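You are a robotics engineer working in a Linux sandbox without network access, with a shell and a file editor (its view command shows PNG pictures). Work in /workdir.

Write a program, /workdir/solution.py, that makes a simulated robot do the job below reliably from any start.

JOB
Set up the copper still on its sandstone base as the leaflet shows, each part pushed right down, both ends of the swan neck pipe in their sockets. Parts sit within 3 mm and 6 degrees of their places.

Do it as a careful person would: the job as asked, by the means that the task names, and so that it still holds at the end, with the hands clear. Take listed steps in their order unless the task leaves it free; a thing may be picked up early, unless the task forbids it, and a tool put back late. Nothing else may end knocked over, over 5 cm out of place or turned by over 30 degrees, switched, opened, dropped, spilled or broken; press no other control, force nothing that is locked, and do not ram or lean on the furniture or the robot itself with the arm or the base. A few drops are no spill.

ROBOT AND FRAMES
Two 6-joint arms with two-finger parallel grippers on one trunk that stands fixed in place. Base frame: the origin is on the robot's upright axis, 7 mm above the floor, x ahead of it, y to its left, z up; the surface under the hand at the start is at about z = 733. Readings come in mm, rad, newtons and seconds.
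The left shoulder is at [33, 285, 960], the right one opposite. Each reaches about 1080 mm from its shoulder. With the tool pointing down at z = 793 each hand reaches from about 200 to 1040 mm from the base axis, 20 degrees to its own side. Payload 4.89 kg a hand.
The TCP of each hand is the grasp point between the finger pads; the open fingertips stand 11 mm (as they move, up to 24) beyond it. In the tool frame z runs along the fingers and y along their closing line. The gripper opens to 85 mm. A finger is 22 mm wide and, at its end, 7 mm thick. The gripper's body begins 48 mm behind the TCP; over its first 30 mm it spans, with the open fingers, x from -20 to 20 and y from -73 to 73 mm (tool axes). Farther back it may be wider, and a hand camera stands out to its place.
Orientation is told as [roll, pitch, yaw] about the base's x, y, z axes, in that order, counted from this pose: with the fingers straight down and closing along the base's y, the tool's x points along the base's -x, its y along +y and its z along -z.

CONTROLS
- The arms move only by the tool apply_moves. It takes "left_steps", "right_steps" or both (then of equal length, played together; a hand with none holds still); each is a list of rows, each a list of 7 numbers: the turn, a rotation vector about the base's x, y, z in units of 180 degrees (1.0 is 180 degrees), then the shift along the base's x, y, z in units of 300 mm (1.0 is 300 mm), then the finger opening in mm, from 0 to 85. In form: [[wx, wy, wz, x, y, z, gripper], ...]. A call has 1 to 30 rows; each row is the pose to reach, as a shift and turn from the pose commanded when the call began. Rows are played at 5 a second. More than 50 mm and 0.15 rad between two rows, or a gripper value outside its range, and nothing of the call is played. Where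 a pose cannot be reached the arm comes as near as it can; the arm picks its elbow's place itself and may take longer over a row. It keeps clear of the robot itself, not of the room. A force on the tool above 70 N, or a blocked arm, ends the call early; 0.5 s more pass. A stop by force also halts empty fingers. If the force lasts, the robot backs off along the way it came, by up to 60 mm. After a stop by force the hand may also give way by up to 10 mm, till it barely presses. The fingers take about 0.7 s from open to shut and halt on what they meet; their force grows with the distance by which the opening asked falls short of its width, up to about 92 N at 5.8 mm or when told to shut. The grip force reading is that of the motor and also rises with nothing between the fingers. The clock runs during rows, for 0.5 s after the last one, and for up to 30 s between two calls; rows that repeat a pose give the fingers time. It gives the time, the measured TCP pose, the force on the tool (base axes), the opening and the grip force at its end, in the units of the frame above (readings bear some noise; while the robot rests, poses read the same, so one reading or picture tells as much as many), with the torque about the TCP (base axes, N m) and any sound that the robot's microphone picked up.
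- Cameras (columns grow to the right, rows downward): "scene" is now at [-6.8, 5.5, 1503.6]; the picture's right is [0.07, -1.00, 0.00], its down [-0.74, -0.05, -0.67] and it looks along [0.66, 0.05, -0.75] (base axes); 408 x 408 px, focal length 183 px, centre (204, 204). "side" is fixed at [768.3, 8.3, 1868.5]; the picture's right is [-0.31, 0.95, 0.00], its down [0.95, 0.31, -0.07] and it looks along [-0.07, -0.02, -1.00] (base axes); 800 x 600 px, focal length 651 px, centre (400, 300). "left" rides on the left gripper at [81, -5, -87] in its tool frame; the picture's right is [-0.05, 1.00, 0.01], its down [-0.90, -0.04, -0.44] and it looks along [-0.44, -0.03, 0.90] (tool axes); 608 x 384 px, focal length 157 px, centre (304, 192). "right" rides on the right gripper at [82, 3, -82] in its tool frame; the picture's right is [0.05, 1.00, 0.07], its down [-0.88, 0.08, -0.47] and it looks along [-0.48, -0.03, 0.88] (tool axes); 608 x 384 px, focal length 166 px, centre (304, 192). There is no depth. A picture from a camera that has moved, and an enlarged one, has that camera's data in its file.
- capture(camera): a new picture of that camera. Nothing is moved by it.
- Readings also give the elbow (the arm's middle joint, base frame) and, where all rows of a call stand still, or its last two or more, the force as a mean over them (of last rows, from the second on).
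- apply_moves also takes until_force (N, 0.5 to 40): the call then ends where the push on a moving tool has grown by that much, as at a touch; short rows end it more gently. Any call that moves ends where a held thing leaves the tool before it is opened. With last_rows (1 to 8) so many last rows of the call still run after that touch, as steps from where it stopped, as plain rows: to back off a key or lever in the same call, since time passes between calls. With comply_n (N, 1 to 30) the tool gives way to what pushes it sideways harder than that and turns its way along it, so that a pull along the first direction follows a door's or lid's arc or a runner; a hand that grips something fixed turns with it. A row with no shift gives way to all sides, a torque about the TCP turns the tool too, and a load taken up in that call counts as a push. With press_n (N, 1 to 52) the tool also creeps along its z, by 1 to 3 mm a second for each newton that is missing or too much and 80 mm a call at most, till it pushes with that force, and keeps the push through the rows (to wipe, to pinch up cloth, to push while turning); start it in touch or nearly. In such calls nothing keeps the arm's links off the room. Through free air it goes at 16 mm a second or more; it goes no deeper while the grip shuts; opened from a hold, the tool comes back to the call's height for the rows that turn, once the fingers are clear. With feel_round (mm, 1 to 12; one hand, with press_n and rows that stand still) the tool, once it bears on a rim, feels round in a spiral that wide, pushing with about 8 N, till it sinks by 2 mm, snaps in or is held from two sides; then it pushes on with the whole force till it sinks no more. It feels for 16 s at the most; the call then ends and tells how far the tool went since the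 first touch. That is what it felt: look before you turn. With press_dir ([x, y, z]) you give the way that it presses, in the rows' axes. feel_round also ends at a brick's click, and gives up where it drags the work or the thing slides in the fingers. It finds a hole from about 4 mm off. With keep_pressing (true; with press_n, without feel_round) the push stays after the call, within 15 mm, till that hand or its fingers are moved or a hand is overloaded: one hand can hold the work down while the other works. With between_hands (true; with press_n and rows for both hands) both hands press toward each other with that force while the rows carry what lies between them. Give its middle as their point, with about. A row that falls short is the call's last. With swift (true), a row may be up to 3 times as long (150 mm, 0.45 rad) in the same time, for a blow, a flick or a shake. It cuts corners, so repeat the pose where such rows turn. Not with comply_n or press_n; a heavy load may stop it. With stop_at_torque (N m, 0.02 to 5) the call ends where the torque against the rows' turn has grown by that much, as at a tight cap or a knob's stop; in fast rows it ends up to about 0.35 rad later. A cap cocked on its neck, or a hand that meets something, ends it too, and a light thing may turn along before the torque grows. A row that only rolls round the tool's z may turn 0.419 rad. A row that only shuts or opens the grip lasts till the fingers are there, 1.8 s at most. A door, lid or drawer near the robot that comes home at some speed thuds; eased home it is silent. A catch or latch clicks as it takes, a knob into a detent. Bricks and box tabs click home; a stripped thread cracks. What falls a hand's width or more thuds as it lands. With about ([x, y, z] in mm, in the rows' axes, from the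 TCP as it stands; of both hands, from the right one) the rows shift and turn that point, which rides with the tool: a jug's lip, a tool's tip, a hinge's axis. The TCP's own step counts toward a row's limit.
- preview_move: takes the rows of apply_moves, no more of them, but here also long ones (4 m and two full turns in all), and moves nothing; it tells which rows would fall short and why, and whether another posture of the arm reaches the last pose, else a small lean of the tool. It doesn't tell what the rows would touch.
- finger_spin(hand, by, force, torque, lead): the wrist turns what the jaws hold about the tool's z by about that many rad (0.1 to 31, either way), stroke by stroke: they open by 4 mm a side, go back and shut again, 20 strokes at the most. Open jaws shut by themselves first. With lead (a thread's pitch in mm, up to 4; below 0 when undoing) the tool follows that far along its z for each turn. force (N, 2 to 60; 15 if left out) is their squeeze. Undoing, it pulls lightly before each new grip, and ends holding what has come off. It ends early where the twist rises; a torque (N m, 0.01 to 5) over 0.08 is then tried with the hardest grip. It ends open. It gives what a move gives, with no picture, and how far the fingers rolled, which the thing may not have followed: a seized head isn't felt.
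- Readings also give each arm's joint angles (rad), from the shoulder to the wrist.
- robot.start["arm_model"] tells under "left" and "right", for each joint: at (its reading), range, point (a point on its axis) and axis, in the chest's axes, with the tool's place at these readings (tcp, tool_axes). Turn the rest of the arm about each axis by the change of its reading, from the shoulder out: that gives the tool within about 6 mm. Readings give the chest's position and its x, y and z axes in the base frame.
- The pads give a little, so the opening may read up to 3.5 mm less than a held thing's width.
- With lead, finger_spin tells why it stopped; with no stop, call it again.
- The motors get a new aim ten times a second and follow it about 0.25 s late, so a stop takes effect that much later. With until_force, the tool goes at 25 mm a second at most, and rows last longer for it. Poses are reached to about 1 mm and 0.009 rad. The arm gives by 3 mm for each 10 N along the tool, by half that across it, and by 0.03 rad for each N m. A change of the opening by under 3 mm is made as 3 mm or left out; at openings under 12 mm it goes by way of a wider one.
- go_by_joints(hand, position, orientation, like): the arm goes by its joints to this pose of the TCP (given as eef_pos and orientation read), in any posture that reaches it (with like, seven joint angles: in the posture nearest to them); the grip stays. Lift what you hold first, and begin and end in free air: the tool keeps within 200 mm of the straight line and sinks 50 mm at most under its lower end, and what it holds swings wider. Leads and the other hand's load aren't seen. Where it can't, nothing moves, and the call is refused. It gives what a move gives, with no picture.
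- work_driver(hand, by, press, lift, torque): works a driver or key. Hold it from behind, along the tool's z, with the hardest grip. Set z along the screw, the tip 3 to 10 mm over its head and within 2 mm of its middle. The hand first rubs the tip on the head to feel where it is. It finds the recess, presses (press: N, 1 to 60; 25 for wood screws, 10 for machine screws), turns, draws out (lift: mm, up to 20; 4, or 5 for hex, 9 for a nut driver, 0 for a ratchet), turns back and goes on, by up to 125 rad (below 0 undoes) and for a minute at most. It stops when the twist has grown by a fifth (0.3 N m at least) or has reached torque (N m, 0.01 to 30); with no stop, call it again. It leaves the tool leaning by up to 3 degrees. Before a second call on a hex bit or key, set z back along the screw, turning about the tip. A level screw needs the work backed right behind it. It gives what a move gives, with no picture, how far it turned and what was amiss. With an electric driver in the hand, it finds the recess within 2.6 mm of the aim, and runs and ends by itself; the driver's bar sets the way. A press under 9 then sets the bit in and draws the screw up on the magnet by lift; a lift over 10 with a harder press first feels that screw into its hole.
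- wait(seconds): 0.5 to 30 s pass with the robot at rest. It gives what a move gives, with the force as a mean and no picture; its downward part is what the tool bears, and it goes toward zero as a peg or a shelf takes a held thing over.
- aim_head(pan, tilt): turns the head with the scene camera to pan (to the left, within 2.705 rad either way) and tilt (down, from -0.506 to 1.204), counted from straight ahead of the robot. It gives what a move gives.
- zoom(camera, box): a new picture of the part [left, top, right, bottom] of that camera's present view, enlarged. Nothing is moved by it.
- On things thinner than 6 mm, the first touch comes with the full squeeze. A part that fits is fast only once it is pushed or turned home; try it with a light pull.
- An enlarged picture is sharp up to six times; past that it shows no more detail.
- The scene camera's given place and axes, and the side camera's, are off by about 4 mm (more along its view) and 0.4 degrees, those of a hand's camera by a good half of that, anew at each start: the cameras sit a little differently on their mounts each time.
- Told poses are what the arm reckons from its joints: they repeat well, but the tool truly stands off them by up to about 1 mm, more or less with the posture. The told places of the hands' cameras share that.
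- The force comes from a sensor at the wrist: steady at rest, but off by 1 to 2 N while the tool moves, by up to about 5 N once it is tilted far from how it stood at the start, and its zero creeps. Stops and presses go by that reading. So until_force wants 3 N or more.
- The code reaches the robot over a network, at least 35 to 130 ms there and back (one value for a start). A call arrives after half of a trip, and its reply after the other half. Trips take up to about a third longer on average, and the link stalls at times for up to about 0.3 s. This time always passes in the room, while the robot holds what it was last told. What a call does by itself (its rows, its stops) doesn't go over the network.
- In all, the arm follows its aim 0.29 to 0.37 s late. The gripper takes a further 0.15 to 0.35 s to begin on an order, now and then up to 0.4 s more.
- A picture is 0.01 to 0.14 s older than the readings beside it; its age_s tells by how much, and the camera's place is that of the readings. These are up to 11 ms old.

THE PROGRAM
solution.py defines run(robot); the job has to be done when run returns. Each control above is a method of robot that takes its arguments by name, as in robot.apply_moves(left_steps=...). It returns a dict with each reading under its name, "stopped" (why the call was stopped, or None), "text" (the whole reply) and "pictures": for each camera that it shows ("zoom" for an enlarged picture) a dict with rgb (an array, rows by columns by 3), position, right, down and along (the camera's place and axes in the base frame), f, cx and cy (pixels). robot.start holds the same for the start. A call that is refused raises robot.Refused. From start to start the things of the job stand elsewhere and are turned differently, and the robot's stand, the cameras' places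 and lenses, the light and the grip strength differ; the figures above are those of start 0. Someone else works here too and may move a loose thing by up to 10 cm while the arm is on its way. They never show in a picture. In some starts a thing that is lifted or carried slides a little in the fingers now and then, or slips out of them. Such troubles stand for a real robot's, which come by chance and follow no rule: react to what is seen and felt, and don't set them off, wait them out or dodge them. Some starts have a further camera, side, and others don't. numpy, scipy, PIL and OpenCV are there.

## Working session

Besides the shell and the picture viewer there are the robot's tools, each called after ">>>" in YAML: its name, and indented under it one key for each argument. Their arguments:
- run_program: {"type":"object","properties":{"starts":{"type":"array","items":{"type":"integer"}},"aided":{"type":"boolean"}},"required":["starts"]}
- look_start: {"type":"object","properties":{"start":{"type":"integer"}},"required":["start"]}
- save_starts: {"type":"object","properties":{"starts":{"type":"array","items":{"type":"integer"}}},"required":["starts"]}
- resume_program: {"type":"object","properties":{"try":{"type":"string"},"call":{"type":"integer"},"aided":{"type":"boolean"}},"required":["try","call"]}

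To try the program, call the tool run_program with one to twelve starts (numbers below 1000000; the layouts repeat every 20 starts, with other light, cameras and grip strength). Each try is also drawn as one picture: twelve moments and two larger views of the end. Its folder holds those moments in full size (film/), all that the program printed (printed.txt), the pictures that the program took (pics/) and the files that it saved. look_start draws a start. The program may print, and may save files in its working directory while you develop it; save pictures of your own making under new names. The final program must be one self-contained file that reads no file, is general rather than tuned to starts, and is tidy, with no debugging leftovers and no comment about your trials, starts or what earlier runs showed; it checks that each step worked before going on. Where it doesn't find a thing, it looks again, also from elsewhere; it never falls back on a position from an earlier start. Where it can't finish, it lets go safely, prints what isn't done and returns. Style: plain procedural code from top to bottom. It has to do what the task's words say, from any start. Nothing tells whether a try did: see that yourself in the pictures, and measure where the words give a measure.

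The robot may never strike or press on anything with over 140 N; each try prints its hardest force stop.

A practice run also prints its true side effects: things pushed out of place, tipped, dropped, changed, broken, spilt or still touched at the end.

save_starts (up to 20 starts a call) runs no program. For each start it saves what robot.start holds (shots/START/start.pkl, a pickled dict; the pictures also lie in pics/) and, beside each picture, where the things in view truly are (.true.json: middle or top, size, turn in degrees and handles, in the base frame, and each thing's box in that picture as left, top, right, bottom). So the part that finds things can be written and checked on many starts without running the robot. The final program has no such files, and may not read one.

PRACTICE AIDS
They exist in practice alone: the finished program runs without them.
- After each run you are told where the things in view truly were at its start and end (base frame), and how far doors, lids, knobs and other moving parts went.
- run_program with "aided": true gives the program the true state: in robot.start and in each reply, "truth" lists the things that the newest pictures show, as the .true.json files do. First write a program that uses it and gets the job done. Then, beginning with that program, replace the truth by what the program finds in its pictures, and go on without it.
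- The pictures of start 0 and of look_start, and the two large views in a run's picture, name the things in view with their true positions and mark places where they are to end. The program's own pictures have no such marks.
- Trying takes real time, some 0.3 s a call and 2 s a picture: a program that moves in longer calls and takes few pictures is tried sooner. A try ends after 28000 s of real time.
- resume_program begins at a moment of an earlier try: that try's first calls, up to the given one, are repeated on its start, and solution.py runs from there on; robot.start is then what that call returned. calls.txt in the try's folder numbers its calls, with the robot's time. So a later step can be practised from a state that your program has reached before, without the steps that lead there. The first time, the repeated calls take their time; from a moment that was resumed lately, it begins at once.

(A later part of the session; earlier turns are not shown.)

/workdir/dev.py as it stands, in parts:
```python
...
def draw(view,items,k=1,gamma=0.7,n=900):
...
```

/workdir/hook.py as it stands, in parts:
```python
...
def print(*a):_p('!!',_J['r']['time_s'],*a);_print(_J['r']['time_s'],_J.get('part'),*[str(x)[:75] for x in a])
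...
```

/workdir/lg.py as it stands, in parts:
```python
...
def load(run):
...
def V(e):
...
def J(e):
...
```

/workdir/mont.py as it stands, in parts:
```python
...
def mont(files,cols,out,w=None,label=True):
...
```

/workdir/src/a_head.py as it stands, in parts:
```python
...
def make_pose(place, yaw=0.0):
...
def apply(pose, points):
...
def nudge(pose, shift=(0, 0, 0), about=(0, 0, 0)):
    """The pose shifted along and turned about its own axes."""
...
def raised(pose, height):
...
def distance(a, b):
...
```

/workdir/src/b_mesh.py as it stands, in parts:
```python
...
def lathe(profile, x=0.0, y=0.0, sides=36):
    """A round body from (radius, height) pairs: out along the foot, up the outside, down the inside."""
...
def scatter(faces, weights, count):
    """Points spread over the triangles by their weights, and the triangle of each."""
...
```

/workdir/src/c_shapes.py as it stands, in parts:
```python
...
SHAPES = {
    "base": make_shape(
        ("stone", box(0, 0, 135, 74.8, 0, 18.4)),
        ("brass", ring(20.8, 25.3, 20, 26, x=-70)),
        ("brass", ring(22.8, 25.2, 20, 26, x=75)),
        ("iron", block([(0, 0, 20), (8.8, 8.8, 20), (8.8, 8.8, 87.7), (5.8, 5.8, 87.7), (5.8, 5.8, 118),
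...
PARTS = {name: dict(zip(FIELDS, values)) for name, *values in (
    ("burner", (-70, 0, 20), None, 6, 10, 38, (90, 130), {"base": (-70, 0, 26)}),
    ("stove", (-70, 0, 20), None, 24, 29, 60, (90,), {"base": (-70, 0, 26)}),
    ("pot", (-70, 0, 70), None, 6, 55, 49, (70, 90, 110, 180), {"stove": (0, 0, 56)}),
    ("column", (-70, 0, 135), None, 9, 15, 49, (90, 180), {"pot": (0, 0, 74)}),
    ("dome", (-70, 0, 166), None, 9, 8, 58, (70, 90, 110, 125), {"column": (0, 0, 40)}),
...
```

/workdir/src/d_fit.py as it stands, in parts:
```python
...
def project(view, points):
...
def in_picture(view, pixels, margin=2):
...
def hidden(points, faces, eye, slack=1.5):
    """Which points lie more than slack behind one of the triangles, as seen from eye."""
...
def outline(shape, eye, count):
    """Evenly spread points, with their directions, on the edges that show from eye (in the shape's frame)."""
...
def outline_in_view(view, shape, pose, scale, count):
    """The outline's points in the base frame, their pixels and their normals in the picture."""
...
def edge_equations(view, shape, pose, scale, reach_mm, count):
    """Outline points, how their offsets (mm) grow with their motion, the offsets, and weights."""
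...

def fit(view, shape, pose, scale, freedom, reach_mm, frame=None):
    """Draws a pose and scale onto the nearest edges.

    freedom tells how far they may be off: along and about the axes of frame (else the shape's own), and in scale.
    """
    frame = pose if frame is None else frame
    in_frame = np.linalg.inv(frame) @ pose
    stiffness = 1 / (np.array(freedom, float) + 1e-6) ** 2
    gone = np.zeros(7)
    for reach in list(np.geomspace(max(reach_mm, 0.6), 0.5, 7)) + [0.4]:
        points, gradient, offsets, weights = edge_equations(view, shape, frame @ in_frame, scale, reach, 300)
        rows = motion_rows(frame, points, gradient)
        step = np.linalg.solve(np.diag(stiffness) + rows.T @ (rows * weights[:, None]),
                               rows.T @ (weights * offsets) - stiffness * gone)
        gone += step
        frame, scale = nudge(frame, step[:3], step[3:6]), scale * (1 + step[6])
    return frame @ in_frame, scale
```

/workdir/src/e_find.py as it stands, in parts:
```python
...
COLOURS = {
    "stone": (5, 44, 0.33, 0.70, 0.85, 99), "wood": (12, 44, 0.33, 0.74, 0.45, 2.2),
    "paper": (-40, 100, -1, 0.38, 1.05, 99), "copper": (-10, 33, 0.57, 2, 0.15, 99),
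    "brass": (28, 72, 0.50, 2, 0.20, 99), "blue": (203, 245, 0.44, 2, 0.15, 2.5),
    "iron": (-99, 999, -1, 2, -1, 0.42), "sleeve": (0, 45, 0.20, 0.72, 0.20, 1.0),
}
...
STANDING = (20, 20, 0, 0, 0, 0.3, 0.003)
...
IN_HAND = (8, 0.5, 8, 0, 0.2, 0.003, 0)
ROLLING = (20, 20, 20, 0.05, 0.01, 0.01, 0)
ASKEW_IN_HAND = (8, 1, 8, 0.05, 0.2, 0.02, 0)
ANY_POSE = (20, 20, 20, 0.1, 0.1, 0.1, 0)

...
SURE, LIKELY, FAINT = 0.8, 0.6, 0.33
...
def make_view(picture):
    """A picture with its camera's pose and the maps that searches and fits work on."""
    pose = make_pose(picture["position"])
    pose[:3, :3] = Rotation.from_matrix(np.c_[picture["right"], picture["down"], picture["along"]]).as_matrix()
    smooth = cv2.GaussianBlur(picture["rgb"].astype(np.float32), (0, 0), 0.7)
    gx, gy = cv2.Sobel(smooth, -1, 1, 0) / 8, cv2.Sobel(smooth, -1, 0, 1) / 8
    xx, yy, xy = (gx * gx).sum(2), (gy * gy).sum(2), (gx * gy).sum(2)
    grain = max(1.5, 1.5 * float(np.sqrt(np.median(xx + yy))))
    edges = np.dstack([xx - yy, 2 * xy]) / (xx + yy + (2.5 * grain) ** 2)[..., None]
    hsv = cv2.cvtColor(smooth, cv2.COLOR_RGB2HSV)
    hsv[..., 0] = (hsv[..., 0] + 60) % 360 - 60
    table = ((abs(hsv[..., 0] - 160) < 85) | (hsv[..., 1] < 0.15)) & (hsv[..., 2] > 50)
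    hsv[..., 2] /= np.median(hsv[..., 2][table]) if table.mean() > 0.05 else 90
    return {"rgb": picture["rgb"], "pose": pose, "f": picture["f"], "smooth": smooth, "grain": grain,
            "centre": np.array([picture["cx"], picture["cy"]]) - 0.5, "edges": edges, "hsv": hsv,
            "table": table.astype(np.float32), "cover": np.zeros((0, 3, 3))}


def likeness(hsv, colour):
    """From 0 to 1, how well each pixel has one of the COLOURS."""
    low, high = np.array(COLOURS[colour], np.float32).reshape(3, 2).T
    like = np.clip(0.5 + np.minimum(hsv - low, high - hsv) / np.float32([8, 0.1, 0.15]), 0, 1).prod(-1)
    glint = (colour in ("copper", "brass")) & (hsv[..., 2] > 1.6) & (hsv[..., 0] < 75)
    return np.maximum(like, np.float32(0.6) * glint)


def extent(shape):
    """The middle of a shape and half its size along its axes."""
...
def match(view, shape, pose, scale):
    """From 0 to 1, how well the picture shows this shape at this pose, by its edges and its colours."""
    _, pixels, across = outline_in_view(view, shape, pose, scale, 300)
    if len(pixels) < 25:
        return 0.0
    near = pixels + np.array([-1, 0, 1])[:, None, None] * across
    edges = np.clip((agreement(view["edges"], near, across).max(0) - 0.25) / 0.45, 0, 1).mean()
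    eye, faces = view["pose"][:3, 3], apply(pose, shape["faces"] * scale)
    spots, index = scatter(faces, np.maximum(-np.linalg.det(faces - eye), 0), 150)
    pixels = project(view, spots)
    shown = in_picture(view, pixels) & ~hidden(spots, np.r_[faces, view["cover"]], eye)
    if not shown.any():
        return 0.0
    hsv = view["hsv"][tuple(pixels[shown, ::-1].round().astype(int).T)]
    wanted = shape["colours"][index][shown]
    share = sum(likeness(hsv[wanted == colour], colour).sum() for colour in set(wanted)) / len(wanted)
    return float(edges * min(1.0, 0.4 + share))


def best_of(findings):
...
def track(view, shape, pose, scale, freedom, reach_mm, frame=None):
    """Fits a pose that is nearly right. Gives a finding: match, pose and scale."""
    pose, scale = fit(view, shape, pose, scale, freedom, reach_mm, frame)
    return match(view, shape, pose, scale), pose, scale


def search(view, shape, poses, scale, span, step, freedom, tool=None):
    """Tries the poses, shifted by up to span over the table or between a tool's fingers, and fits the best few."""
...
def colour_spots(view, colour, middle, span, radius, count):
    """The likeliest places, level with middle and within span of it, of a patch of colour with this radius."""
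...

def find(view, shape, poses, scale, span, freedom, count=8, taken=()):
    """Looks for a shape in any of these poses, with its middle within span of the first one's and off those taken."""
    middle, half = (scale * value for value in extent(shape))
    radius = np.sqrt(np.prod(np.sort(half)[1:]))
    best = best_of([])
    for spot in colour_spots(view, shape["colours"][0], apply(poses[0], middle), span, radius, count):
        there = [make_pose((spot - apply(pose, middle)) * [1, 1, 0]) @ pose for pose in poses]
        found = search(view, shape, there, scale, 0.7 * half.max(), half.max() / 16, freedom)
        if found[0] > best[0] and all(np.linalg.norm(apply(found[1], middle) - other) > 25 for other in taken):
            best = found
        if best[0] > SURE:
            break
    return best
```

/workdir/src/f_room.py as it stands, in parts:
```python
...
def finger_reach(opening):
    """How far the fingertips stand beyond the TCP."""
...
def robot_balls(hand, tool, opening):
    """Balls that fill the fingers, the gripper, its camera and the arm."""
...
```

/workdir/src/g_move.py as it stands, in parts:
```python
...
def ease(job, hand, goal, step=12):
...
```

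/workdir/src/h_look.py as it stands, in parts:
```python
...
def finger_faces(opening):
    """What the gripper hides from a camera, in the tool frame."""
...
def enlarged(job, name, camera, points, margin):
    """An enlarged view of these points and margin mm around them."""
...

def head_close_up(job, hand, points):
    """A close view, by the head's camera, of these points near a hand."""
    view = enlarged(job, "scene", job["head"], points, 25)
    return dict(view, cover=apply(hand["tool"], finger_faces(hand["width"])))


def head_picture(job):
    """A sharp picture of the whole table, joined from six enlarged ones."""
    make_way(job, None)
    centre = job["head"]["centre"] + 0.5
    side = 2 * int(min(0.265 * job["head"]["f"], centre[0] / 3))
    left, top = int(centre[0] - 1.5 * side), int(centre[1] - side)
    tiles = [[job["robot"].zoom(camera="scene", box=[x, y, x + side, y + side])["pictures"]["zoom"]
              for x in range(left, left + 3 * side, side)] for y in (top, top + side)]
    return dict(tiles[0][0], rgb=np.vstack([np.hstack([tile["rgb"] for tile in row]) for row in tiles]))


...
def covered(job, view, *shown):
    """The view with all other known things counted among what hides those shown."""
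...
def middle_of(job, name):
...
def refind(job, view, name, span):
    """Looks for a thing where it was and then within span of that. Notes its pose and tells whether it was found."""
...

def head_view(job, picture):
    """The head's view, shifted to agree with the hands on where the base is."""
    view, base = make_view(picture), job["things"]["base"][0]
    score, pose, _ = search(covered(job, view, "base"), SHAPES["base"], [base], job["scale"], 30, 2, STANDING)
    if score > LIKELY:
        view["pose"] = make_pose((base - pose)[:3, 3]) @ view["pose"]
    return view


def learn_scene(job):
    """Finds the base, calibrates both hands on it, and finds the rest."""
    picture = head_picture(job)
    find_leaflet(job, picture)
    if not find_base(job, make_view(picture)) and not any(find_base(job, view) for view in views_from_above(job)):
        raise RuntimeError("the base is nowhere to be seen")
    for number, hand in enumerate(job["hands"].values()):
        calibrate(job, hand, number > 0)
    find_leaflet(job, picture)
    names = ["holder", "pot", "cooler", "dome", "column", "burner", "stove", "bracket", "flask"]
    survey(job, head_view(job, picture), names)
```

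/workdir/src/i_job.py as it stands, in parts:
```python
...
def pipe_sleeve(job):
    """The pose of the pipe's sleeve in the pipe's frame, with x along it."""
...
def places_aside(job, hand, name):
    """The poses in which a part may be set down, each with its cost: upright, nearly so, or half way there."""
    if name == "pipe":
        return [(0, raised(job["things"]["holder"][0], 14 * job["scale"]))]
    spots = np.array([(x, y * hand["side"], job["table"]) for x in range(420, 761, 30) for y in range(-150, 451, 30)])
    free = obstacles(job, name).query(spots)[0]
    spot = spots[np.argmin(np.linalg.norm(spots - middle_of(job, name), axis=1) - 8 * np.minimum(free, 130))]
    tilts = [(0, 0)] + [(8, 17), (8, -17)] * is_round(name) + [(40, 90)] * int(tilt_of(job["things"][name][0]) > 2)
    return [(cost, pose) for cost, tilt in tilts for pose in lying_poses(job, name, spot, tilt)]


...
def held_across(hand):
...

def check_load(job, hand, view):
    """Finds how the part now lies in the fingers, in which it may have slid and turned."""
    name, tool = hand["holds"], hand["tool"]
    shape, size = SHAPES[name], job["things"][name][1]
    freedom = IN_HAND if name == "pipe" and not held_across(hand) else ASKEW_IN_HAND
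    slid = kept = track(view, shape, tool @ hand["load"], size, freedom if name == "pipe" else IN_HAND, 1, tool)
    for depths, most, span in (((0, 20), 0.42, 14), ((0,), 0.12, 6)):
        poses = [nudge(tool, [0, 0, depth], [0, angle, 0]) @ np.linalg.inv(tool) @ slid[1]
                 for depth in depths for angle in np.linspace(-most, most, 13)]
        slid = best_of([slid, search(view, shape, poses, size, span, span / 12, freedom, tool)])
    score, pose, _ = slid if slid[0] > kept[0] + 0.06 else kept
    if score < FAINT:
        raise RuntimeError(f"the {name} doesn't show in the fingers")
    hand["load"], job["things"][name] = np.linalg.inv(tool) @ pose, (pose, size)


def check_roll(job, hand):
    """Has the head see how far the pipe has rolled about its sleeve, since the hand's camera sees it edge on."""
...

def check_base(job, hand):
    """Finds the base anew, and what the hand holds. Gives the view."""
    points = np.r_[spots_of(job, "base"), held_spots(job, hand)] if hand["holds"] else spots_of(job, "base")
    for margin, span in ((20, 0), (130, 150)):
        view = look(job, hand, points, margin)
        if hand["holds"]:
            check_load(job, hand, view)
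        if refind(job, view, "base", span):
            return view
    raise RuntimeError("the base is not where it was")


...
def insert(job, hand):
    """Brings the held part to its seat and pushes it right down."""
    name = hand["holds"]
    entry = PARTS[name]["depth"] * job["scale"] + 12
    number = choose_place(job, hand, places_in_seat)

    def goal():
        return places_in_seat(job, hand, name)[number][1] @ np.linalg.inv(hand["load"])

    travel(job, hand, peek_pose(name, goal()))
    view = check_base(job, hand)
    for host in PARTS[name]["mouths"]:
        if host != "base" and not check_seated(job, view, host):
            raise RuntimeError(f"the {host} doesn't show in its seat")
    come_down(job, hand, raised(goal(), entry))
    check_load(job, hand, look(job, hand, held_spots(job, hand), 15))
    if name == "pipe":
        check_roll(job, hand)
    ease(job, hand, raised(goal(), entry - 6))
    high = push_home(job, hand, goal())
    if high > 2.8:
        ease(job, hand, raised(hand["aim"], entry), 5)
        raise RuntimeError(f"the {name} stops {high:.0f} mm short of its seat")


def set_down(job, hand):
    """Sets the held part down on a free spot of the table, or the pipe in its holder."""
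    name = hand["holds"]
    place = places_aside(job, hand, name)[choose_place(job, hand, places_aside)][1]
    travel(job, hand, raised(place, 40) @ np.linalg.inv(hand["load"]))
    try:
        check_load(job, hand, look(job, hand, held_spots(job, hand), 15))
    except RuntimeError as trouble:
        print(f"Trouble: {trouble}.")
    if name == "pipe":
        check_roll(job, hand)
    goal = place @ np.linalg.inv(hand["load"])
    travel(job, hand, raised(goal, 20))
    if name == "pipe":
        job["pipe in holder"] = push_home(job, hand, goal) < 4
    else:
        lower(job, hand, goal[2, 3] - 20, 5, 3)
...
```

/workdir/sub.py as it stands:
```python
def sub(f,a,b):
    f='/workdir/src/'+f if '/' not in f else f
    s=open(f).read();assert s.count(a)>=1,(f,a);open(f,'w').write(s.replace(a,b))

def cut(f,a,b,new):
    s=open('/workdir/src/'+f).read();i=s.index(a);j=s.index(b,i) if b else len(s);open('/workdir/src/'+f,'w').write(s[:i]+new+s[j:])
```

```bash
cd /workdir && cat > ev.py <<'E'
from lg import *
import os,collections
runs=sorted(os.path.basename(d) for a in sys.argv[1:] for d in glob.glob(f'runs/{a}'))
rng=np.random.default_rng(0)
pos=collections.defaultdict(list);neg=collections.defaultdict(list)
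for r in runs:
    L=load(r)
    for i,e in enumerate(L[:-1]):
        if e['tag'] not in('look_before_taking','check_base'):continue
        if r in('016_start141','016_start144','016_start143','016_start151') and i>56:continue
        n='base' if e['tag']=='check_base' else 'holder' if e['part']=='pipe' else e['part']
        if n not in e['things'] or n in e.get('fallen',()):continue
        j=J(e);v=V(e);c=covered(j,v,n);P=e['things'][n][0];s=e['scale']
        f=track(c,SHAPES[n],P,s,STANDING,2)
        if f[0]<0.8:f=best_of([f,search(c,SHAPES[n],[P],s,24,2,STANDING)])
        pos[n].append((round(f[0],2),f'{r[:3]}_{r[9:]}:{i}'))
        if n=='base' and i%4:continue
        for k in range(2):
            a=rng.uniform(0,7);Q=make_pose(rng.uniform(42,100)*np.array([np.cos(a),np.sin(a),0]))@f[1]
            g=search(c,SHAPES[n],[Q],s,24,2,STANDING)
            if g[1] is not None and distance(g[1],f[1])>6:neg[n].append((round(g[0],2),f'{r[:3]}_{r[9:]}:{i}'))
for n in pos:
    print(n,len(pos[n]),'med',np.median([p[0] for p in pos[n]]),'LOW',*[f'{a}({b})' for a,b in sorted(pos[n])[:5]],'\n     NEG',*[f'{a}({b})' for a,b in sorted(neg[n])[::-1][:3]])
E
time python3 ev.py '016*' '011*' '010*'
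```

```text
burner 24 med 0.96 LOW 0.03(016_143:11) 0.06(011_122:11) 0.89(010_123:9) 0.9(011_123:9) 0.91(016_151:9) 
     NEG 0.9(016_143:11) 0.34(011_122:11) 0.31(010_122:9)
stove 29 med 0.81 LOW 0.1(016_142:16) 0.67(016_142:17) 0.69(011_122:17) 0.71(010_122:14) 0.71(016_142:14) 
     NEG 0.39(010_106:14) 0.25(016_146:14) 0.2(016_144:14)
pot 22 med 0.99 LOW 0.04(010_106:19) 0.12(016_150:22) 0.96(011_122:22) 0.96(016_142:22) 0.96(016_150:23) 
     NEG 0.99(016_150:22) 0.32(010_123:19) 0.31(016_149:19)
column 20 med 0.88 LOW 0.6(016_151:24) 0.64(016_151:26) 0.7(016_149:24) 0.72(016_146:24) 0.73(016_147:24) 
     NEG 0.14(016_151:24) 0.13(010_100:30) 0.12(010_100:30)
dome 19 med 0.95 LOW 0.85(010_106:30) 0.87(010_123:29) 0.88(016_147:29) 0.89(011_123:29) 0.89(016_146:29) 
     NEG 0.35(016_140:29) 0.29(016_151:31) 0.27(010_123:29)
flask 21 med 0.82 LOW 0.09(016_144:36) 0.67(016_140:43) 0.74(016_145:40) 0.77(011_122:37) 0.77(016_147:34) 
     NEG 0.22(016_140:43) 0.2(016_148:34) 0.13(016_151:36)
bracket 37 med 0.31 LOW 0.01(010_114:41) 0.07(011_123:39) 0.12(016_151:43) 0.13(016_151:47) 0.13(016_151:54) 
     NEG 0.89(010_114:41) 0.2(016_151:47) 0.13(016_150:43)
cooler 22 med 0.82 LOW 0.48(016_141:55) 0.55(016_143:47) 0.57(016_141:53) 0.57(016_143:49) 0.57(016_143:55) 
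     NEG 0.31(011_122:47) 0.3(010_114:47) 0.25(016_146:44)
holder 15 med 0.89 LOW 0.82(010_114:52) 0.85(016_140:58) 0.86(010_100:62) 0.86(010_106:55) 0.86(016_142:52) 
     NEG 0.62(010_106:55) 0.47(016_145:55) 0.44(011_123:51)
base 107 med 0.89 LOW 0.38(016_141:21) 0.38(016_143:24) 0.44(016_151:28) 0.51(016_141:26) 0.52(016_143:44) 
     NEG 0.44(016_145:52) 0.33(016_140:16) 0.27(016_151:16)
real	0m53.578s
user	1m26.925s
sys	0m0.695s
```

```bash
cd /workdir && python3 lg.py 2 900 016_start141:21 016_start143:24 016_start151:28 016_start148:41; grep -E "^ +(21|22) " runs/016_start141/trace.txt;  grep -E "^ +(28|29) " runs/016_start151/trace.txt
```

```text
    21 check_load T pot 1.00 [0.1 0.  0.1] 1.007
    21 check_load pot 1.00 [-14.3  26.1  13.8] 1.007
    21 check_load pot 1.00 [ 0. -0. -0.] 1.007
    21 refind T base 0.92 [-0.4 -0.3 -0. ] 0.999
    21 check_seated T stove 0.94 [ 0.8 -0.2 -0. ] 1.000
    21 check_seated stove 0.94 [ 1.1  0.1 -0. ] 1.000
    22 check_load T pot 0.98 [-0.1  0.1  0.1] 1.007
    22 check_load pot 0.98 [-14.7  26.1  11.2] 1.007
    22 check_load pot 0.98 [ 0. -0. -0.] 1.007
    28 check_load T column 0.58 [ 0.2 -0.1 -0.1] 1.002
    28 check_load column 0.58 [-2.7 14.6 16.8] 1.002
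    28 check_load column 0.58 [-0.  0.  0.] 1.002
    28 refind T base 1.00 [-0.6  0.3 -0. ] 0.999
    28 check_seated T pot 0.99 [ 0.3 -0.8 -0.1] 1.000
    28 check_seated pot 0.99 [ 1.  -1.1 -0.1] 1.000
    29 check_load T column 0.60 [-0.   0.1  0.1] 1.002
    29 check_load column 0.61 [-2.8 14.4 16.9] 1.002
    29 check_load column 0.60 [ 0. -0.  0.] 1.002
```

View /tmp/a.png

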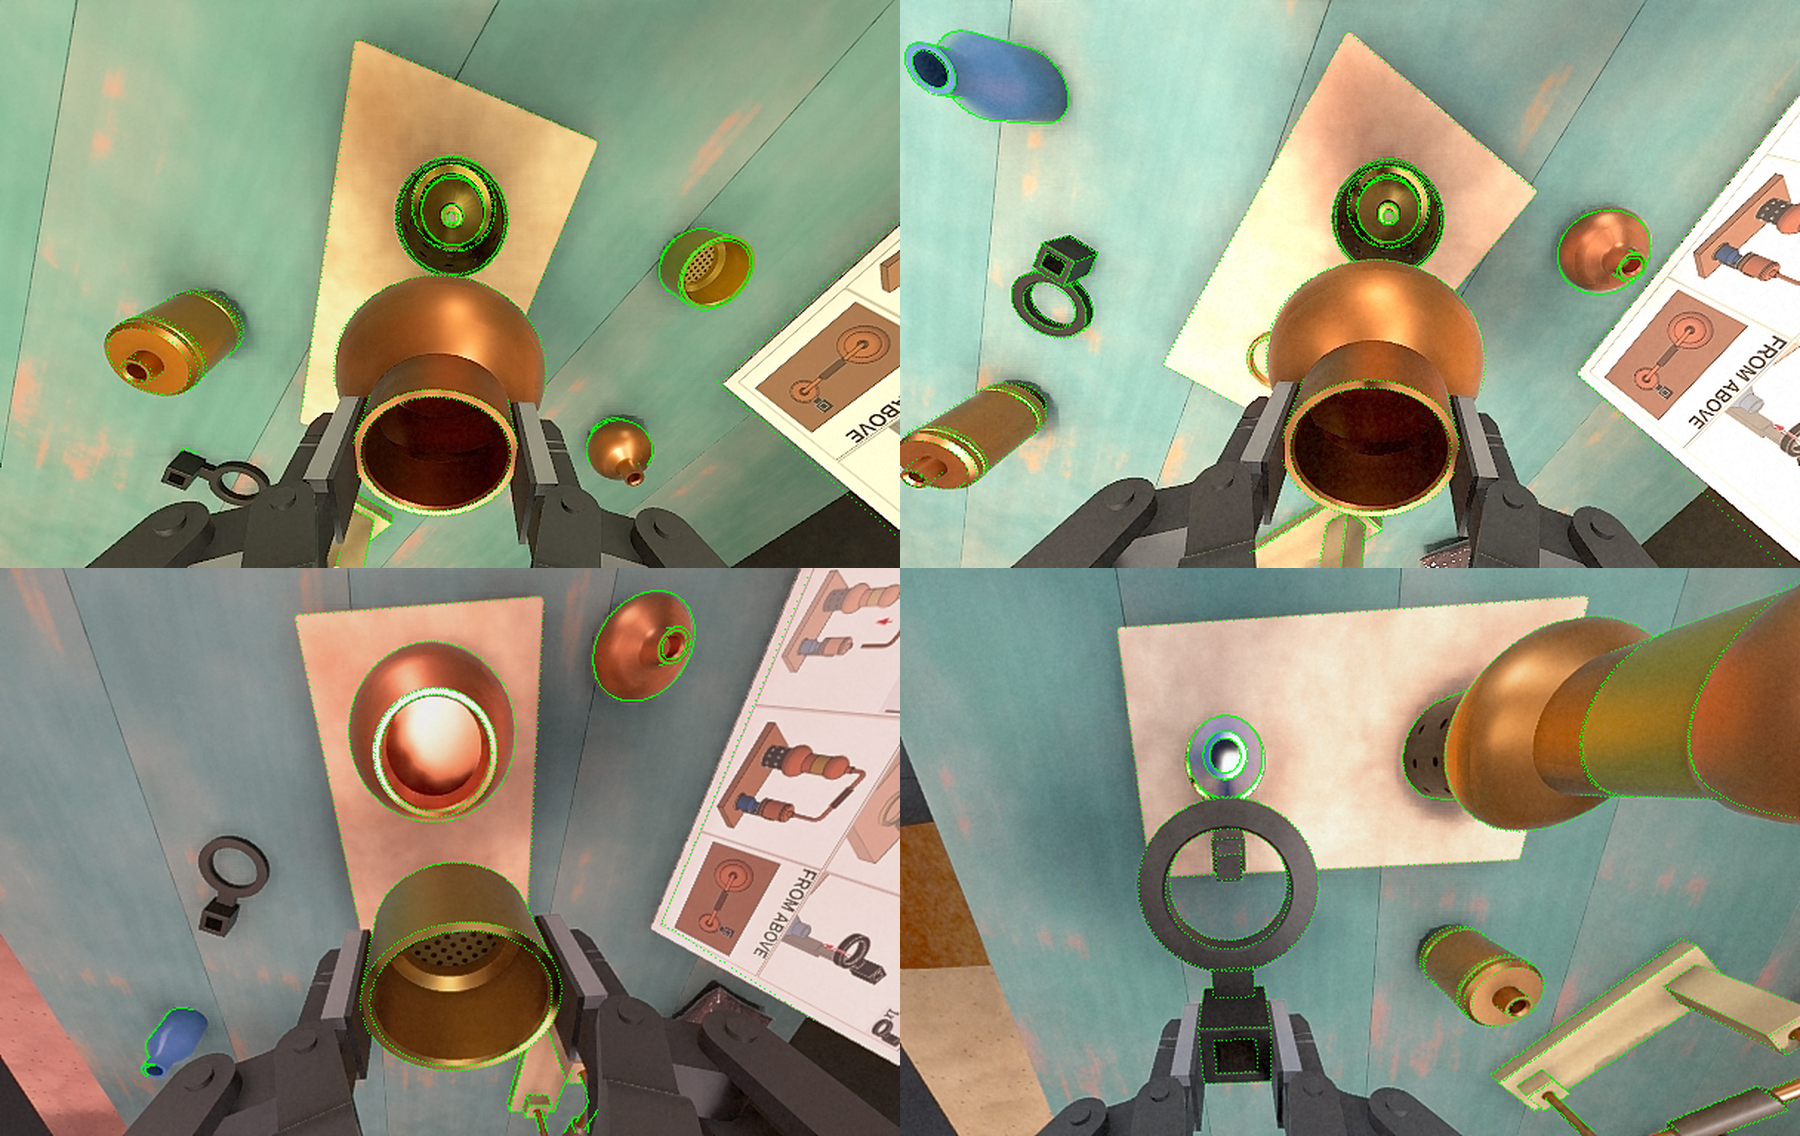

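```bash
cd /workdir && cat > col.py <<'E'
from lg import *
import os,collections
runs=sorted(os.path.basename(d) for a in ('016*','011*','010*') for d in glob.glob(f'runs/{a}'))
D=collections.defaultdict(list)
for r in runs:
    L=load(r)
    for i,e in enumerate(L[:-1]):
        if e['tag'] not in('look_before_taking','check_base','take','install','head') or i>56:continue
        j=J(L[i+1] if e['tag'] in('head','look_before_taking','take') else e)
        if e.get('holds'):j['things'][e['holds']]=(e['tool']@e['load'],e['scale'])
        v=V(e);s=e['scale']
        for n in (j['things'] if e['tag']=='head' else ['base',e['part']] if e['tag']=='check_base' else ['holder' if e['part']=='pipe' and e['tag']=='look_before_taking' else e['part']]):
            if n=='leaflet' or n not in j['things']:continue
            c=covered(j,v,n);shape=SHAPES[n]
            f=search(c,shape,[j['things'][n][0]],s,20,2,STANDING) if e['tag']=='head' else track(c,shape,j['things'][n][0],s,STANDING,2)
            if f[0]<0.27:continue
            eye, faces = v["pose"][:3, 3], apply(f[1], shape["faces"] * s)
            spots, index = scatter(faces, np.maximum(-np.linalg.det(faces - eye), 0), 150)
            px = project(v, spots)
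            shown = in_picture(v, px) & ~hidden(spots, np.r_[faces, c["cover"]], eye)
            ij=tuple(px[shown, ::-1].round().astype(int).T)
            D[n].append((f'{r[:3]}_{r[9:]}:{i}',e['tag'],v['hsv'][ij],v['smooth'][ij],shape['colours'][index][shown],np.median(v['smooth'][v['table']>0],0)))
pickle.dump(dict(D),open('col.pkl','wb'))
E
python3 col.py; cat > col2.py <<'E'
from lg import *
D=pickle.load(open('col.pkl','rb'))
for n,rows in D.items():
    main=SHAPES[n]['colours'][0]
    med=np.array([np.median(h[w==main],0) for _,_,h,_,w,_ in rows if (w==main).sum()>5])
    sh=sorted((round(float(sum(likeness(h[w==c],c).sum() for c in set(w))/len(w)),2),a) for a,_,h,_,w,_ in rows if len(w))
    print(n,len(rows),*np.percentile(med,[1,10,50,90,99],axis=0).T.round(2),'\n     share pct',np.percentile([s for s,_ in sh],[5,20,50]),sh[:4])
E
python3 col2.py
```

```text
base 149 [13.91 17.54 26.54 35.62 50.6 ] [0.27 0.37 0.48 0.57 0.61] [1.28 1.43 1.85 2.21 2.67] 
     share pct [0.45 0.72 0.9 ] [(0.27, '016_148:43'), (0.28, '016_148:41'), (0.31, '016_143:34'), (0.32, '016_143:44')]
burner 89 [26.36 29.9  36.05 43.39 49.99] [0.63 0.7  0.79 0.88 0.97] [0.52 0.68 0.9  1.34 1.56] 
     share pct [0.5  0.7  0.79] [(0.38, '016_147:11'), (0.41, '016_151:11'), (0.45, '016_146:11'), (0.46, '016_151:13')]
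pipe 45 [13.82 16.02 21.84 25.15 26.6 ] [0.59 0.67 0.72 0.78 0.85] [0.5  0.68 0.79 1.19 1.51] 
     share pct [0.63 0.68 0.77] [(0.48, '016_149:51'), (0.61, '016_147:51'), (0.63, '016_141:56'), (0.64, '016_141:54')]
holder 39 [19.36 19.45 27.11 34.11 36.62] [0.44 0.48 0.54 0.57 0.61] [1.04 1.17 1.28 1.64 1.67] 
     share pct [0.86 0.89 0.93] [(0.75, '016_146:49'), (0.86, '016_141:54'), (0.86, '016_141:56'), (0.88, '016_151:53')]
pot 98 [10.4  12.04 17.77 22.5  24.48] [0.71 0.77 0.82 0.87 0.9 ] [0.45 0.51 0.62 0.93 1.32] 
     share pct [0.71 0.86 0.92] [(0.57, '016_147:21'), (0.64, '016_142:24'), (0.67, '016_149:21'), (0.68, '016_145:27')]
cooler 80 [13.35 14.41 20.63 29.55 36.06] [0.5  0.65 0.72 0.81 0.86] [0.45 0.5  0.75 1.48 2.22] 
     share pct [0.54 0.68 0.84] [(0.45, '016_141:54'), (0.45, '016_141:56'), (0.47, '016_145:50'), (0.49, '016_145:11')]
dome 98 [13.28 14.07 18.23 23.75 26.07] [0.69 0.74 0.8  0.87 0.93] [0.43 0.58 0.84 1.39 1.51] 
     share pct [0.82 0.86 0.91] [(0.75, '016_145:11'), (0.78, '010_100:11'), (0.78, '016_140:38'), (0.78, '016_140:39')]
column 98 [20.88 25.52 32.01 41.73 48.38] [0.56 0.68 0.81 0.95 0.99] [0.4  0.43 0.61 0.96 1.07] 
     share pct [0.3  0.44 0.61] [(0.24, '016_144:28'), (0.24, '016_151:30'), (0.26, '016_144:25'), (0.26, '016_151:26')]
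stove 111 [ 12.68  17.05  38.89 139.83 165.56] [0.15 0.2  0.33 0.73 0.81] [0.02 0.05 0.12 0.29 0.3 ] 
     share pct [0.73 0.82 0.9 ] [(0.6, '011_123:40'), (0.69, '016_147:18'), (0.71, '016_141:54'), (0.71, '016_141:56')]
bracket 96 [  0.77  17.35  27.8   40.07 160.03] [0.09 0.14 0.26 0.38 0.52] [0.08 0.16 0.32 0.53 0.62] 
     share pct [0.19 0.5  0.73] [(0.07, '016_151:42'), (0.08, '016_151:50'), (0.09, '016_151:55'), (0.1, '016_151:44')]
flask 97 [ 22.67 200.74 217.51 226.95 229.57] [0.29 0.34 0.52 0.64 0.69] [0.33 0.51 0.8  1.05 1.13] 
     share pct [0.   0.25 0.52] [(0.0, '016_144:43'), (0.0, '016_144:45'), (0.0, '016_144:47'), (0.0, '016_144:49')]
numpy/_core/fromnumeric.py:3860: RuntimeWarning: Mean of empty slice.
  return _methods._mean(a, axis=axis, dtype=dtype,
numpy/_core/_methods.py:136: RuntimeWarning: invalid value encountered in divide
  ret = um.true_divide(
```

```bash
cd /workdir && python3 - <<'E'
from sub import *
sub('e_find.py','''    edges = np.dstack([xx - yy, 2 * xy]) / (xx + yy + (2.5 * grain) ** 2)[..., None]
    hsv = cv2.cvtColor(smooth, cv2.COLOR_RGB2HSV)
    hsv[..., 0] = (hsv[..., 0] + 60) % 360 - 60
    table = ((abs(hsv[..., 0] - 160) < 85) | (hsv[..., 1] < 0.15)) & (hsv[..., 2] > 50)
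    hsv[..., 2] /= np.median(hsv[..., 2][table]) if table.mean() > 0.05 else 90
''','''    hue, saturation, value = cv2.split(cv2.cvtColor(smooth, cv2.COLOR_RGB2HSV))
    least = grain * np.clip(0.7 + value / 30, 0, 2.5)
    edges = np.dstack([xx - yy, 2 * xy]) / (xx + yy + least ** 2)[..., None]
    table = ((abs(hue - 160) < 85) | (saturation < 0.15)) & (value > 50)
    light = min(np.median(value[table]), 150) if table.mean() > 0.05 else 90
    hsv = np.dstack([(hue + 60) % 360 - 60, saturation, value / light])
''')
sub('e_find.py','''def likeness(hsv, colour):
    """From 0 to 1, how well each pixel has one of the COLOURS."""''','''def likeness(hsv, colour, slack=0.5):
    """From 0 to 1, how well each pixel has one of the COLOURS."""''')
sub('e_find.py','like = np.clip(0.5 + np.minimum','like = np.clip(slack + np.minimum')
sub('e_find.py','''    share = sum(likeness(hsv[wanted == colour], colour).sum() for colour in set(wanted)) / len(wanted)
    return float(edges * min(1.0, 0.4 + share))''','''    share = sum(likeness(hsv[wanted == colour], colour, 1.5).sum() for colour in set(wanted)) / len(wanted)
    return float(edges * min(1.0, 0.35 + share))


def bare_share(view, shape, pose, scale):
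    """How much of a shape's outline is in the picture and hidden by nothing else."""
    whole = outline(shape, apply(np.linalg.inv(pose), view["pose"][:3, 3]) / scale, 160)[0]
    return len(outline_in_view(view, shape, pose, scale, 160)[0]) / len(whole)''')
cut('e_find.py','def find(',None,'''def find(view, shape, poses, scale, span, freedom, count=8, taken=()):
    """Looks for a shape in any of these poses, with its middle within span of the first one's and off those taken."""
    middle, half = (scale * value for value in extent(shape))
    radius = np.sqrt(np.prod(np.sort(half)[1:]))
    best = best_of([])
    for spot in colour_spots(view, shape["colours"][0], apply(poses[0], middle), span, radius, count):
        there = [make_pose((spot - apply(pose, middle)) * [1, 1, 0]) @ pose for pose in poses]
        score, pose, size = search(view, shape, there, scale, 0.7 * half.max(), half.max() / 16, freedom)
        if score > best[0] and all(np.linalg.norm(apply(pose, middle) - other) > 25 for other in taken):
            best = best_of([best, (score * min(1, 0.3 + bare_share(view, shape, pose, size)), pose, size)])
        if best[0] > SURE:
            break
    return best
''')
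E
sed -i "s/j=J(e);v=V(e);c=covered/j=J(e);j['things'].update({e['holds']:(e['tool']@e['load'],e['scale'])} if e.get('holds') else {});v=V(e);c=covered/; s/        pos\[n\].append/        if f[0]<0.2:continue\n        pos[n].append/" ev.py
cat > ev2.py <<'E'
from lg import *
import os,collections,dev
runs=sorted(os.path.basename(d) for a in sys.argv[1:] for d in glob.glob(f'runs/{a}'))
key={'holder':'pipe holder','pot':'still pot','cooler':'cooler','dome':'dome','column':'column','burner':'burner','stove':'stove','bracket':'bracket','flask':'flask'}
pos=collections.defaultdict(list);neg=collections.defaultdict(list)
of=dev.find;last=[]
def f2(*a,**k):
    r=of(*a,**k);last.append((r,a));return r
dev.find=f2
for r in runs:
    L=load(r);lay=int(r[9:])%20;T={}
    for f in glob.glob(f'shots/{lay}/pics/*.true.json'):
        for t in json.load(open(f))['things']:T[t['name']]=np.array(t['centre'])
    e=[x for x in L if x['tag']=='head'][0];e2=[x for x in L if x['tag']=='look_before_taking'][0]
    j=J(e2);j['things']={n:j['things'][n] for n in('base','leaflet') if n in j['things']};P=e['pose']
    v=head_view(j,dict(rgb=e['rgb'],position=P[:3,3],right=P[:3,0],down=P[:3,1],along=P[:3,2],f=e['f'],cx=e['centre'][0]+.5,cy=e['centre'][1]+.5))
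    for n in key:
        t=[T[k] for k in T if key[n] in k];t=t[0] if t else T['copper swan neck pipe']
        ok=refind(j,v,n,750);sc,a=last[-1]
        err=np.linalg.norm((middle_of(j,n)-t)[:2]) if ok else 999
        if err>10:print('BAD',r,n,round(sc[0],2),round(err))
        else:pos[n].append((round(sc[0],2),r[:3]+'_'+r[9:]))
        g=of(*a[:-1],[*a[-1],t]);neg[n].append((round(g[0],2),r[:3]+'_'+r[9:]))
for n in pos:
    print(n,len(pos[n]),'med',np.median([p[0] for p in pos[n]]),'LOW',*[f'{a}({b})' for a,b in sorted(pos[n])[:3]],'  NEG',*[f'{a}({b})' for a,b in sorted(neg[n])[::-1][:3]])
E
export OMP_NUM_THREADS=1 OPENBLAS_NUM_THREADS=1; (python3 ev.py '016*' '011*' '010*' > /tmp/e1 &  python3 ev2.py '016*' '010*' > /tmp/e2; wait); cat /tmp/e1 /tmp/e2
```

```text
burner 22 med 0.97 LOW 0.91(010_123:9) 0.92(016_140:9) 0.93(011_123:9) 0.93(016_144:9) 0.94(016_141:9) 
     NEG 0.37(010_122:9) 0.33(016_144:9) 0.33(010_101:9)
stove 28 med 0.895 LOW 0.8(011_122:17) 0.8(016_142:17) 0.81(010_122:20) 0.81(010_122:24) 0.81(010_122:26) 
     NEG 0.43(016_140:14) 0.42(010_106:14) 0.33(016_140:14)
pot 20 med 0.99 LOW 0.96(011_122:22) 0.96(016_142:22) 0.96(016_150:23) 0.98(011_123:19) 0.98(016_147:19) 
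     NEG 0.45(016_145:25) 0.41(016_142:22) 0.3(011_123:19)
column 20 med 0.95 LOW 0.88(016_147:24) 0.89(016_142:27) 0.89(016_145:30) 0.9(016_140:24) 0.91(011_122:27) 
     NEG 0.28(016_150:28) 0.23(010_106:25) 0.21(011_123:24)
dome 19 med 0.95 LOW 0.82(016_146:29) 0.88(010_123:29) 0.89(010_106:30) 0.89(011_123:29) 0.9(016_147:29) 
     NEG 0.49(011_123:29) 0.31(011_123:29) 0.24(010_100:35)
flask 20 med 0.825 LOW 0.67(016_140:43) 0.77(011_122:37) 0.78(016_145:40) 0.79(010_123:34) 0.8(011_123:34) 
     NEG 0.17(016_148:34) 0.14(016_145:40) 0.11(016_149:34)
bracket 33 med 0.87 LOW 0.21(016_151:45) 0.21(016_151:47) 0.21(016_151:51) 0.22(016_151:49) 0.22(016_151:54) 
     NEG 0.2(016_151:51) 0.17(016_151:47) 0.16(016_151:47)
cooler 22 med 0.86 LOW 0.56(016_141:55) 0.7(016_143:49) 0.71(016_143:53) 0.77(016_146:44) 0.78(016_143:55) 
     NEG 0.28(016_146:44) 0.28(011_123:46) 0.28(010_106:45)
holder 15 med 0.89 LOW 0.82(010_114:52) 0.85(016_140:58) 0.86(010_100:62) 0.86(010_106:55) 0.86(016_142:52) 
     NEG 0.56(016_146:49) 0.5(016_140:58) 0.49(016_147:49)
base 107 med 0.96 LOW 0.71(016_143:34) 0.81(016_143:29) 0.82(016_143:24) 0.82(016_143:44) 0.87(016_142:44) 
     NEG 0.78(016_151:28) 0.71(016_151:28) 0.47(016_140:40)
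holder 18 med 0.9 LOW 0.86(016_144) 0.88(016_140) 0.88(016_150)   NEG 0.69(010_122) 0.69(010_101) 0.68(016_142)
pot 18 med 0.98 LOW 0.91(010_114) 0.96(016_150) 0.97(010_106)   NEG 0.73(016_143) 0.73(010_123) 0.72(016_142)
cooler 18 med 0.915 LOW 0.73(010_114) 0.81(010_106) 0.83(016_146)   NEG 0.61(016_151) 0.61(016_145) 0.58(010_123)
dome 18 med 0.905 LOW 0.84(010_114) 0.85(010_106) 0.85(016_146)   NEG 0.63(016_151) 0.55(016_149) 0.55(016_142)
column 18 med 0.98 LOW 0.95(010_114) 0.95(016_140) 0.95(016_150)   NEG 0.56(016_142) 0.53(010_122) 0.52(016_151)
burner 18 med 0.925 LOW 0.84(016_150) 0.87(016_145) 0.88(016_143)   NEG 0.6(010_114) 0.45(016_148) 0.38(016_151)
stove 18 med 0.995 LOW 0.93(016_145) 0.95(016_148) 0.98(010_114)   NEG 0.51(010_101) 0.48(016_149) 0.48(016_142)
bracket 18 med 0.9 LOW 0.84(016_144) 0.84(016_151) 0.86(016_146)   NEG 0.63(016_149) 0.57(016_145) 0.57(016_143)
flask 18 med 0.95 LOW 0.87(010_114) 0.88(016_151) 0.92(016_144)   NEG 0.39(016_146) 0.37(016_149) 0.32(010_100)
```

```bash
cd /workdir && cp -r src src_v2 && python3 - <<'E'
from sub import *
# joint fit
sub('d_fit.py','''def fit(view, shape, pose, scale, freedom, reach_mm, frame=None):
    """Draws a pose and scale onto the nearest edges.''','''def fit(views, shape, pose, scale, freedom, reach_mm, frame=None):
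    """Draws a pose and scale onto the nearest edges of the views.''')
sub('d_fit.py','''        points, gradient, offsets, weights = edge_equations(view, shape, frame @ in_frame, scale, reach, 300)
''','''        equations = [edge_equations(view, shape, frame @ in_frame, scale, reach, 300) for view in views]
        points, gradient, offsets, weights = map(np.concatenate, zip(*equations))
''')
sub('e_find.py','''    """Fits a pose that is nearly right. Gives a finding: match, pose and scale."""
    pose, scale = fit(view, shape, pose, scale, freedom, reach_mm, frame)
    return match(view, shape, pose, scale), pose, scale''','''    """Fits a pose that is nearly right to a view and its partners. Gives a finding: match, pose and scale."""
    views = [view, *view["partners"]]
    pose, scale = fit(views, shape, pose, scale, freedom, reach_mm, frame)
    return np.mean([match(each, shape, pose, scale) for each in views]), pose, scale''')
sub('e_find.py','"cover": np.zeros((0, 3, 3))}','"cover": np.zeros((0, 3, 3)), "partners": []}')
sub('e_find.py','''ROLLING = (20, 20, 20, 0.05, 0.01, 0.01, 0)
ASKEW_IN_HAND = (8, 1, 8, 0.05, 0.2, 0.02, 0)
''','''ASKEW_IN_HAND = (8, 1, 8, 0.05, 0.2, 0.04, 0)
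HEAD_ASKEW = (20, 20, 8, 0.004, 0.004, 0.007, 0)
SHIFTED = (5, 5, 0, 0, 0, 0, 0)
''')
cut('h_look.py','def head_close_up','def head_picture','''def align_head(job, view, name, span, freedom):
    """Corrects the pose of the head's camera, and of its view, to agree with the hands on where a thing is."""
    pose, scale = job["things"][name]
    view["pose"] = job["head"]["pose"]
    score, seen, _ = search(covered(job, view, name), SHAPES[name], [pose], scale, span, span / 15, freedom)
    if score > LIKELY:
        view["pose"] = job["head"]["pose"] = pose @ np.linalg.inv(seen) @ view["pose"]


def head_close_up(job, hand, points):
    """A close view, by the head's camera, of these points near a hand."""
    balls = [lathe([(0, z - r), (r, z - r / 2), (r, z + r / 2), (0, z + r)], x, y, 8)
             for x, y, z, r in robot_balls(hand, hand["tool"], hand["width"]) if r > 25]
    view = enlarged(job, "scene", job["head"], points, 60)
    view["cover"] = np.concatenate([apply(hand["tool"], finger_faces(hand["width"])), *balls])
    for name in PARTS["pipe"]["mouths"].keys() & job["things"]:
        align_head(job, view, name, 8, SHIFTED)
    return dict(view, pose=job["head"]["pose"])


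def paired(job, hand, view, pose):
    """A hand's view of the pipe, which shows it edge on, and the head's, each with the other as its partner."""
    other = covered(job, head_close_up(job, hand, apply(pose, SHAPES["pipe"]["spots"] * job["scale"])), "pipe")
    if bare_share(other, SHAPES["pipe"], pose, job["scale"]) < 0.2:
        return [view]
    return [dict(view, partners=[other]), dict(other, partners=[view])]


''')
cut('h_look.py','def head_view','def learn_scene','''def head_view(job, picture):
    view = make_view(picture)
    align_head(job, view, "base", 30, HEAD_ASKEW)
    return view


''')
cut('i_job.py','def check_load','def check_base','''def between_pads(job, hand, pose):
    """Whether the held part, at this pose, would reach in between the finger pads."""
    x, _, z = apply(np.linalg.inv(hand["tool"]) @ pose, SHAPES[hand["holds"]]["spots"] * job["scale"]).T
    return ((abs(x) < 11) & (abs(finger_reach(hand["width"]) - 20 - z) < 20)).any()


def check_load(job, hand, view):
    """Finds how the part now lies in the fingers, in which it may have slid, swung and rolled."""
    name, tool = hand["holds"], hand["tool"]
    shape, size, pose = SHAPES[name], job["things"][name][1], tool @ hand["load"]
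    edge_on = name == "pipe" and not held_across(hand)
    views = paired(job, hand, view, pose) if edge_on else [view]
    freedom = IN_HAND if edge_on and len(views) == 1 else ASKEW_IN_HAND
    slid = kept = track(views[0], shape, pose, size, freedom if name == "pipe" else IN_HAND, len(views), tool)
    rounds = [(each, [0, 0.42, 0], (0, 20), 14) for each in views]
    rounds += [(each, 0.3 * hand["load"][:3, 0], (0,), 10) for each in views[1:]]
    for each, most, depths, span in rounds + [(views[-1], [0, 0.12, 0], (0,), 6)]:
        poses = [nudge(tool, [0, 0, depth], share * np.array(most)) @ np.linalg.inv(tool) @ slid[1]
                 for depth in depths for share in np.linspace(-1, 1, 13)]
        found = search(each, shape, poses, size, span, span / 12, freedom, tool)
        if found[0] > slid[0] and between_pads(job, hand, found[1]):
            slid = found
    score, pose, _ = slid if slid[0] > kept[0] + 0.06 / len(views) else kept
    if score < FAINT:
        raise RuntimeError(f"the {name} doesn't show in the fingers")
    hand["load"], job["things"][name] = np.linalg.inv(tool) @ pose, (pose, size)


''')
sub('i_job.py','''    if name == "pipe":
        check_roll(job, hand)
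    ease(job, hand, raised(goal(), entry - 6))''','''    ease(job, hand, raised(goal(), entry - 6))''')
sub('i_job.py','''    if name == "pipe":
        check_roll(job, hand)
    goal = place''','''    goal = place''')
E
cat > ev3.py <<'E'
from lg import *
import os,dev
np.set_printoptions(precision=1)
runs=sorted(os.path.basename(d) for a in sys.argv[1:] for d in glob.glob(f'runs/{a}'))
def pic(e):P=e['pose'];return dict(rgb=e['rgb'],position=P[:3,3],right=P[:3,0],down=P[:3,1],along=P[:3,2],f=e['f'],cx=e['centre'][0]+.5,cy=e['centre'][1]+.5)
rng=np.random.default_rng(1);tips=np.array([[-72.5,0,52],[72.5,0,0]])
for r in runs:
    L=load(r);k=[i for i,e in enumerate(L) if e['tag']=='headclose']
    if not k:continue
    i=k[0];e=L[i-1];h=[x for x in L if x['tag']=='head'][0];j0=J([x for x in L if x['tag']=='look_before_taking'][0])
    j0['things']={n:j0['things'][n] for n in('base','leaflet') if n in j0['things']};j0['head']=make_view(pic(h));head_view(j0,pic(h));H=j0['head']['pose']
    dev.enlarged=lambda *a:make_view(pic(L[i]))
    def go_(load):
        j=J(e);j['head']=dict(pose=H);hand=dict(side=1 if e['hand']=='left' else -1,tool=e['tool'],width=e['width'],holds='pipe',load=load)
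        j['things']['pipe']=(e['tool']@load,j['things']['pipe'][1])
        try:check_load(j,hand,V(e))
        except RuntimeError as x:print(x)
        return hand['load'],j
    t=time.time();ref,j=go_(e['load']);t=time.time()-t
    p=(e['tool']@ref)[:3,3]
    print(r,f'{t:.1f}s head shift',apply(j['head']['pose']@np.linalg.inv(H),p)-p,'tips change',*(apply(e['tool']@ref,tips)-apply(e['tool']@e['load'],tips)),end=' | ')
    for q in range(6):
        S=pipe_sleeve(j);l=nudge(np.eye(4),[rng.uniform(-8,8),0,rng.uniform(-15,2)],[0,rng.uniform(-.3,.3),0])@nudge(ref@S,about=[rng.uniform(-.2,.2),0,0])@np.linalg.inv(S)
        print(round(abs(apply(go_(l)[0],tips)-apply(ref,tips)).max(),1),end=' ')
    print()
E
export OMP_NUM_THREADS=1 OPENBLAS_NUM_THREADS=1; (python3 ev3.py '016_start14[0-6]' > /tmp/e1 2>&1 &  python3 ev3.py '016_start14[7-9]' 016_start150  > /tmp/e2 2>&1; wait); cat /tmp/e1 /tmp/e2
```

```text
016_start140 3.1s head shift [0.1 0.1 0. ] tips change [-0.5 -0.7  1. ] [-0.3 -0.3  1.7] | 7.3 0.9 1.0 0.8 0.8 4.0 
016_start142 2.8s head shift [ 1.1 -0.8 -0. ] tips change [0.9 0.3 1.1] [1.2 0.6 0.5] | 0.9 0.5 0.2 0.4 1.9 0.4 
016_start143 3.6s head shift [ 0.5  0.8 -0. ] tips change [-1.3 -0.5  0.5] [-2.9 -0.5  1. ] | 0.6 1.0 0.4 3.2 0.6 0.7 
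016_start145 3.3s head shift [0.7 1.1 0. ] tips change [1.2 1.2 1.5] [2.  0.6 3.5] | 0.2 1.2 2.0 3.7 3.0 3.1 
016_start146 3.2s head shift [ 0.3 -0.1 -0. ] tips change [ 1.4 -0.2 -0.3] [ 2.6 -0.4  0.7] | 0.5 0.3 0.4 0.3 0.2 0.4 
016_start147 3.2s head shift [-0.2 -0.4  0. ] tips change [ 0.6 -0.8  0.3] [ 0.2 -0.9  0.6] | 0.4 0.2 0.1 0.2 0.2 0.0 
016_start148 2.8s head shift [-0.4  0.5 -0. ] tips change [-1.1  0.   0.1] [-1.5  0.3  1.5] | 0.1 18.1 3.2 4.4 3.4 2.3 
016_start149 3.1s head shift [ 0.9  0.2 -0. ] tips change [0.7 0.3 0.2] [ 1.   0.5 -0.7] | 0.8 2.8 0.8 0.8 0.7 0.7 
016_start150 3.1s head shift [ 0.2  1.6 -0. ] tips change [ 0.9 -0.1  3.4] [-0.2 -0.5  3.4] | 6.1 0.1 6.0 5.9 6.0 0.2 
```

```bash
cd /workdir && cat > ev4.py <<'E'
exec(open('ev3.py').read().replace("    p=(e['tool']@ref)","""    for v in paired(j,dict(side=1 if e['hand']=='left' else -1,tool=e['tool'],width=e['width']),V(e),e['tool']@ref):
        P,sz=j['things']['pipe'];im=draw(v,[(SHAPES['pipe'],P,sz)],3,n=500);q=np.clip(project(v,apply(P,SHAPES['pipe']['spots']*sz)),0,v['rgb'].shape[1::-1])*3;c=(q.min(0)+q.max(0))/2;h=int((q.max(0)-q.min(0)).max()/2+25)
        ims.append(cv2.getRectSubPix(im,(2*h,2*h),tuple(c)));print(r,match(v,SHAPES['pipe'],P,sz),sz/j['scale'])
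    continue
    p=(e['tool']@ref)""").replace('rng=np','ims=[];rng=np'))
mont(ims,4,'/tmp/a.png',520)
E
python3 ev4.py 016_start140 016_start145 016_start148 016_start150
```

```text
016_start140 0.7734516518579774 0.9928994056148961
016_start140 0.8138737862171496 0.9928994056148961
016_start145 0.8332918594028784 0.9984695396440059
016_start145 0.9022509335479769 0.9984695396440059
016_start148 0.8395888526817701 1.0001163778978295
016_start148 0.7898119653848021 1.0001163778978295
016_start150 0.7954170263005182 0.9930471195667513
016_start150 0.9146065419938912 0.9930471195667513
```

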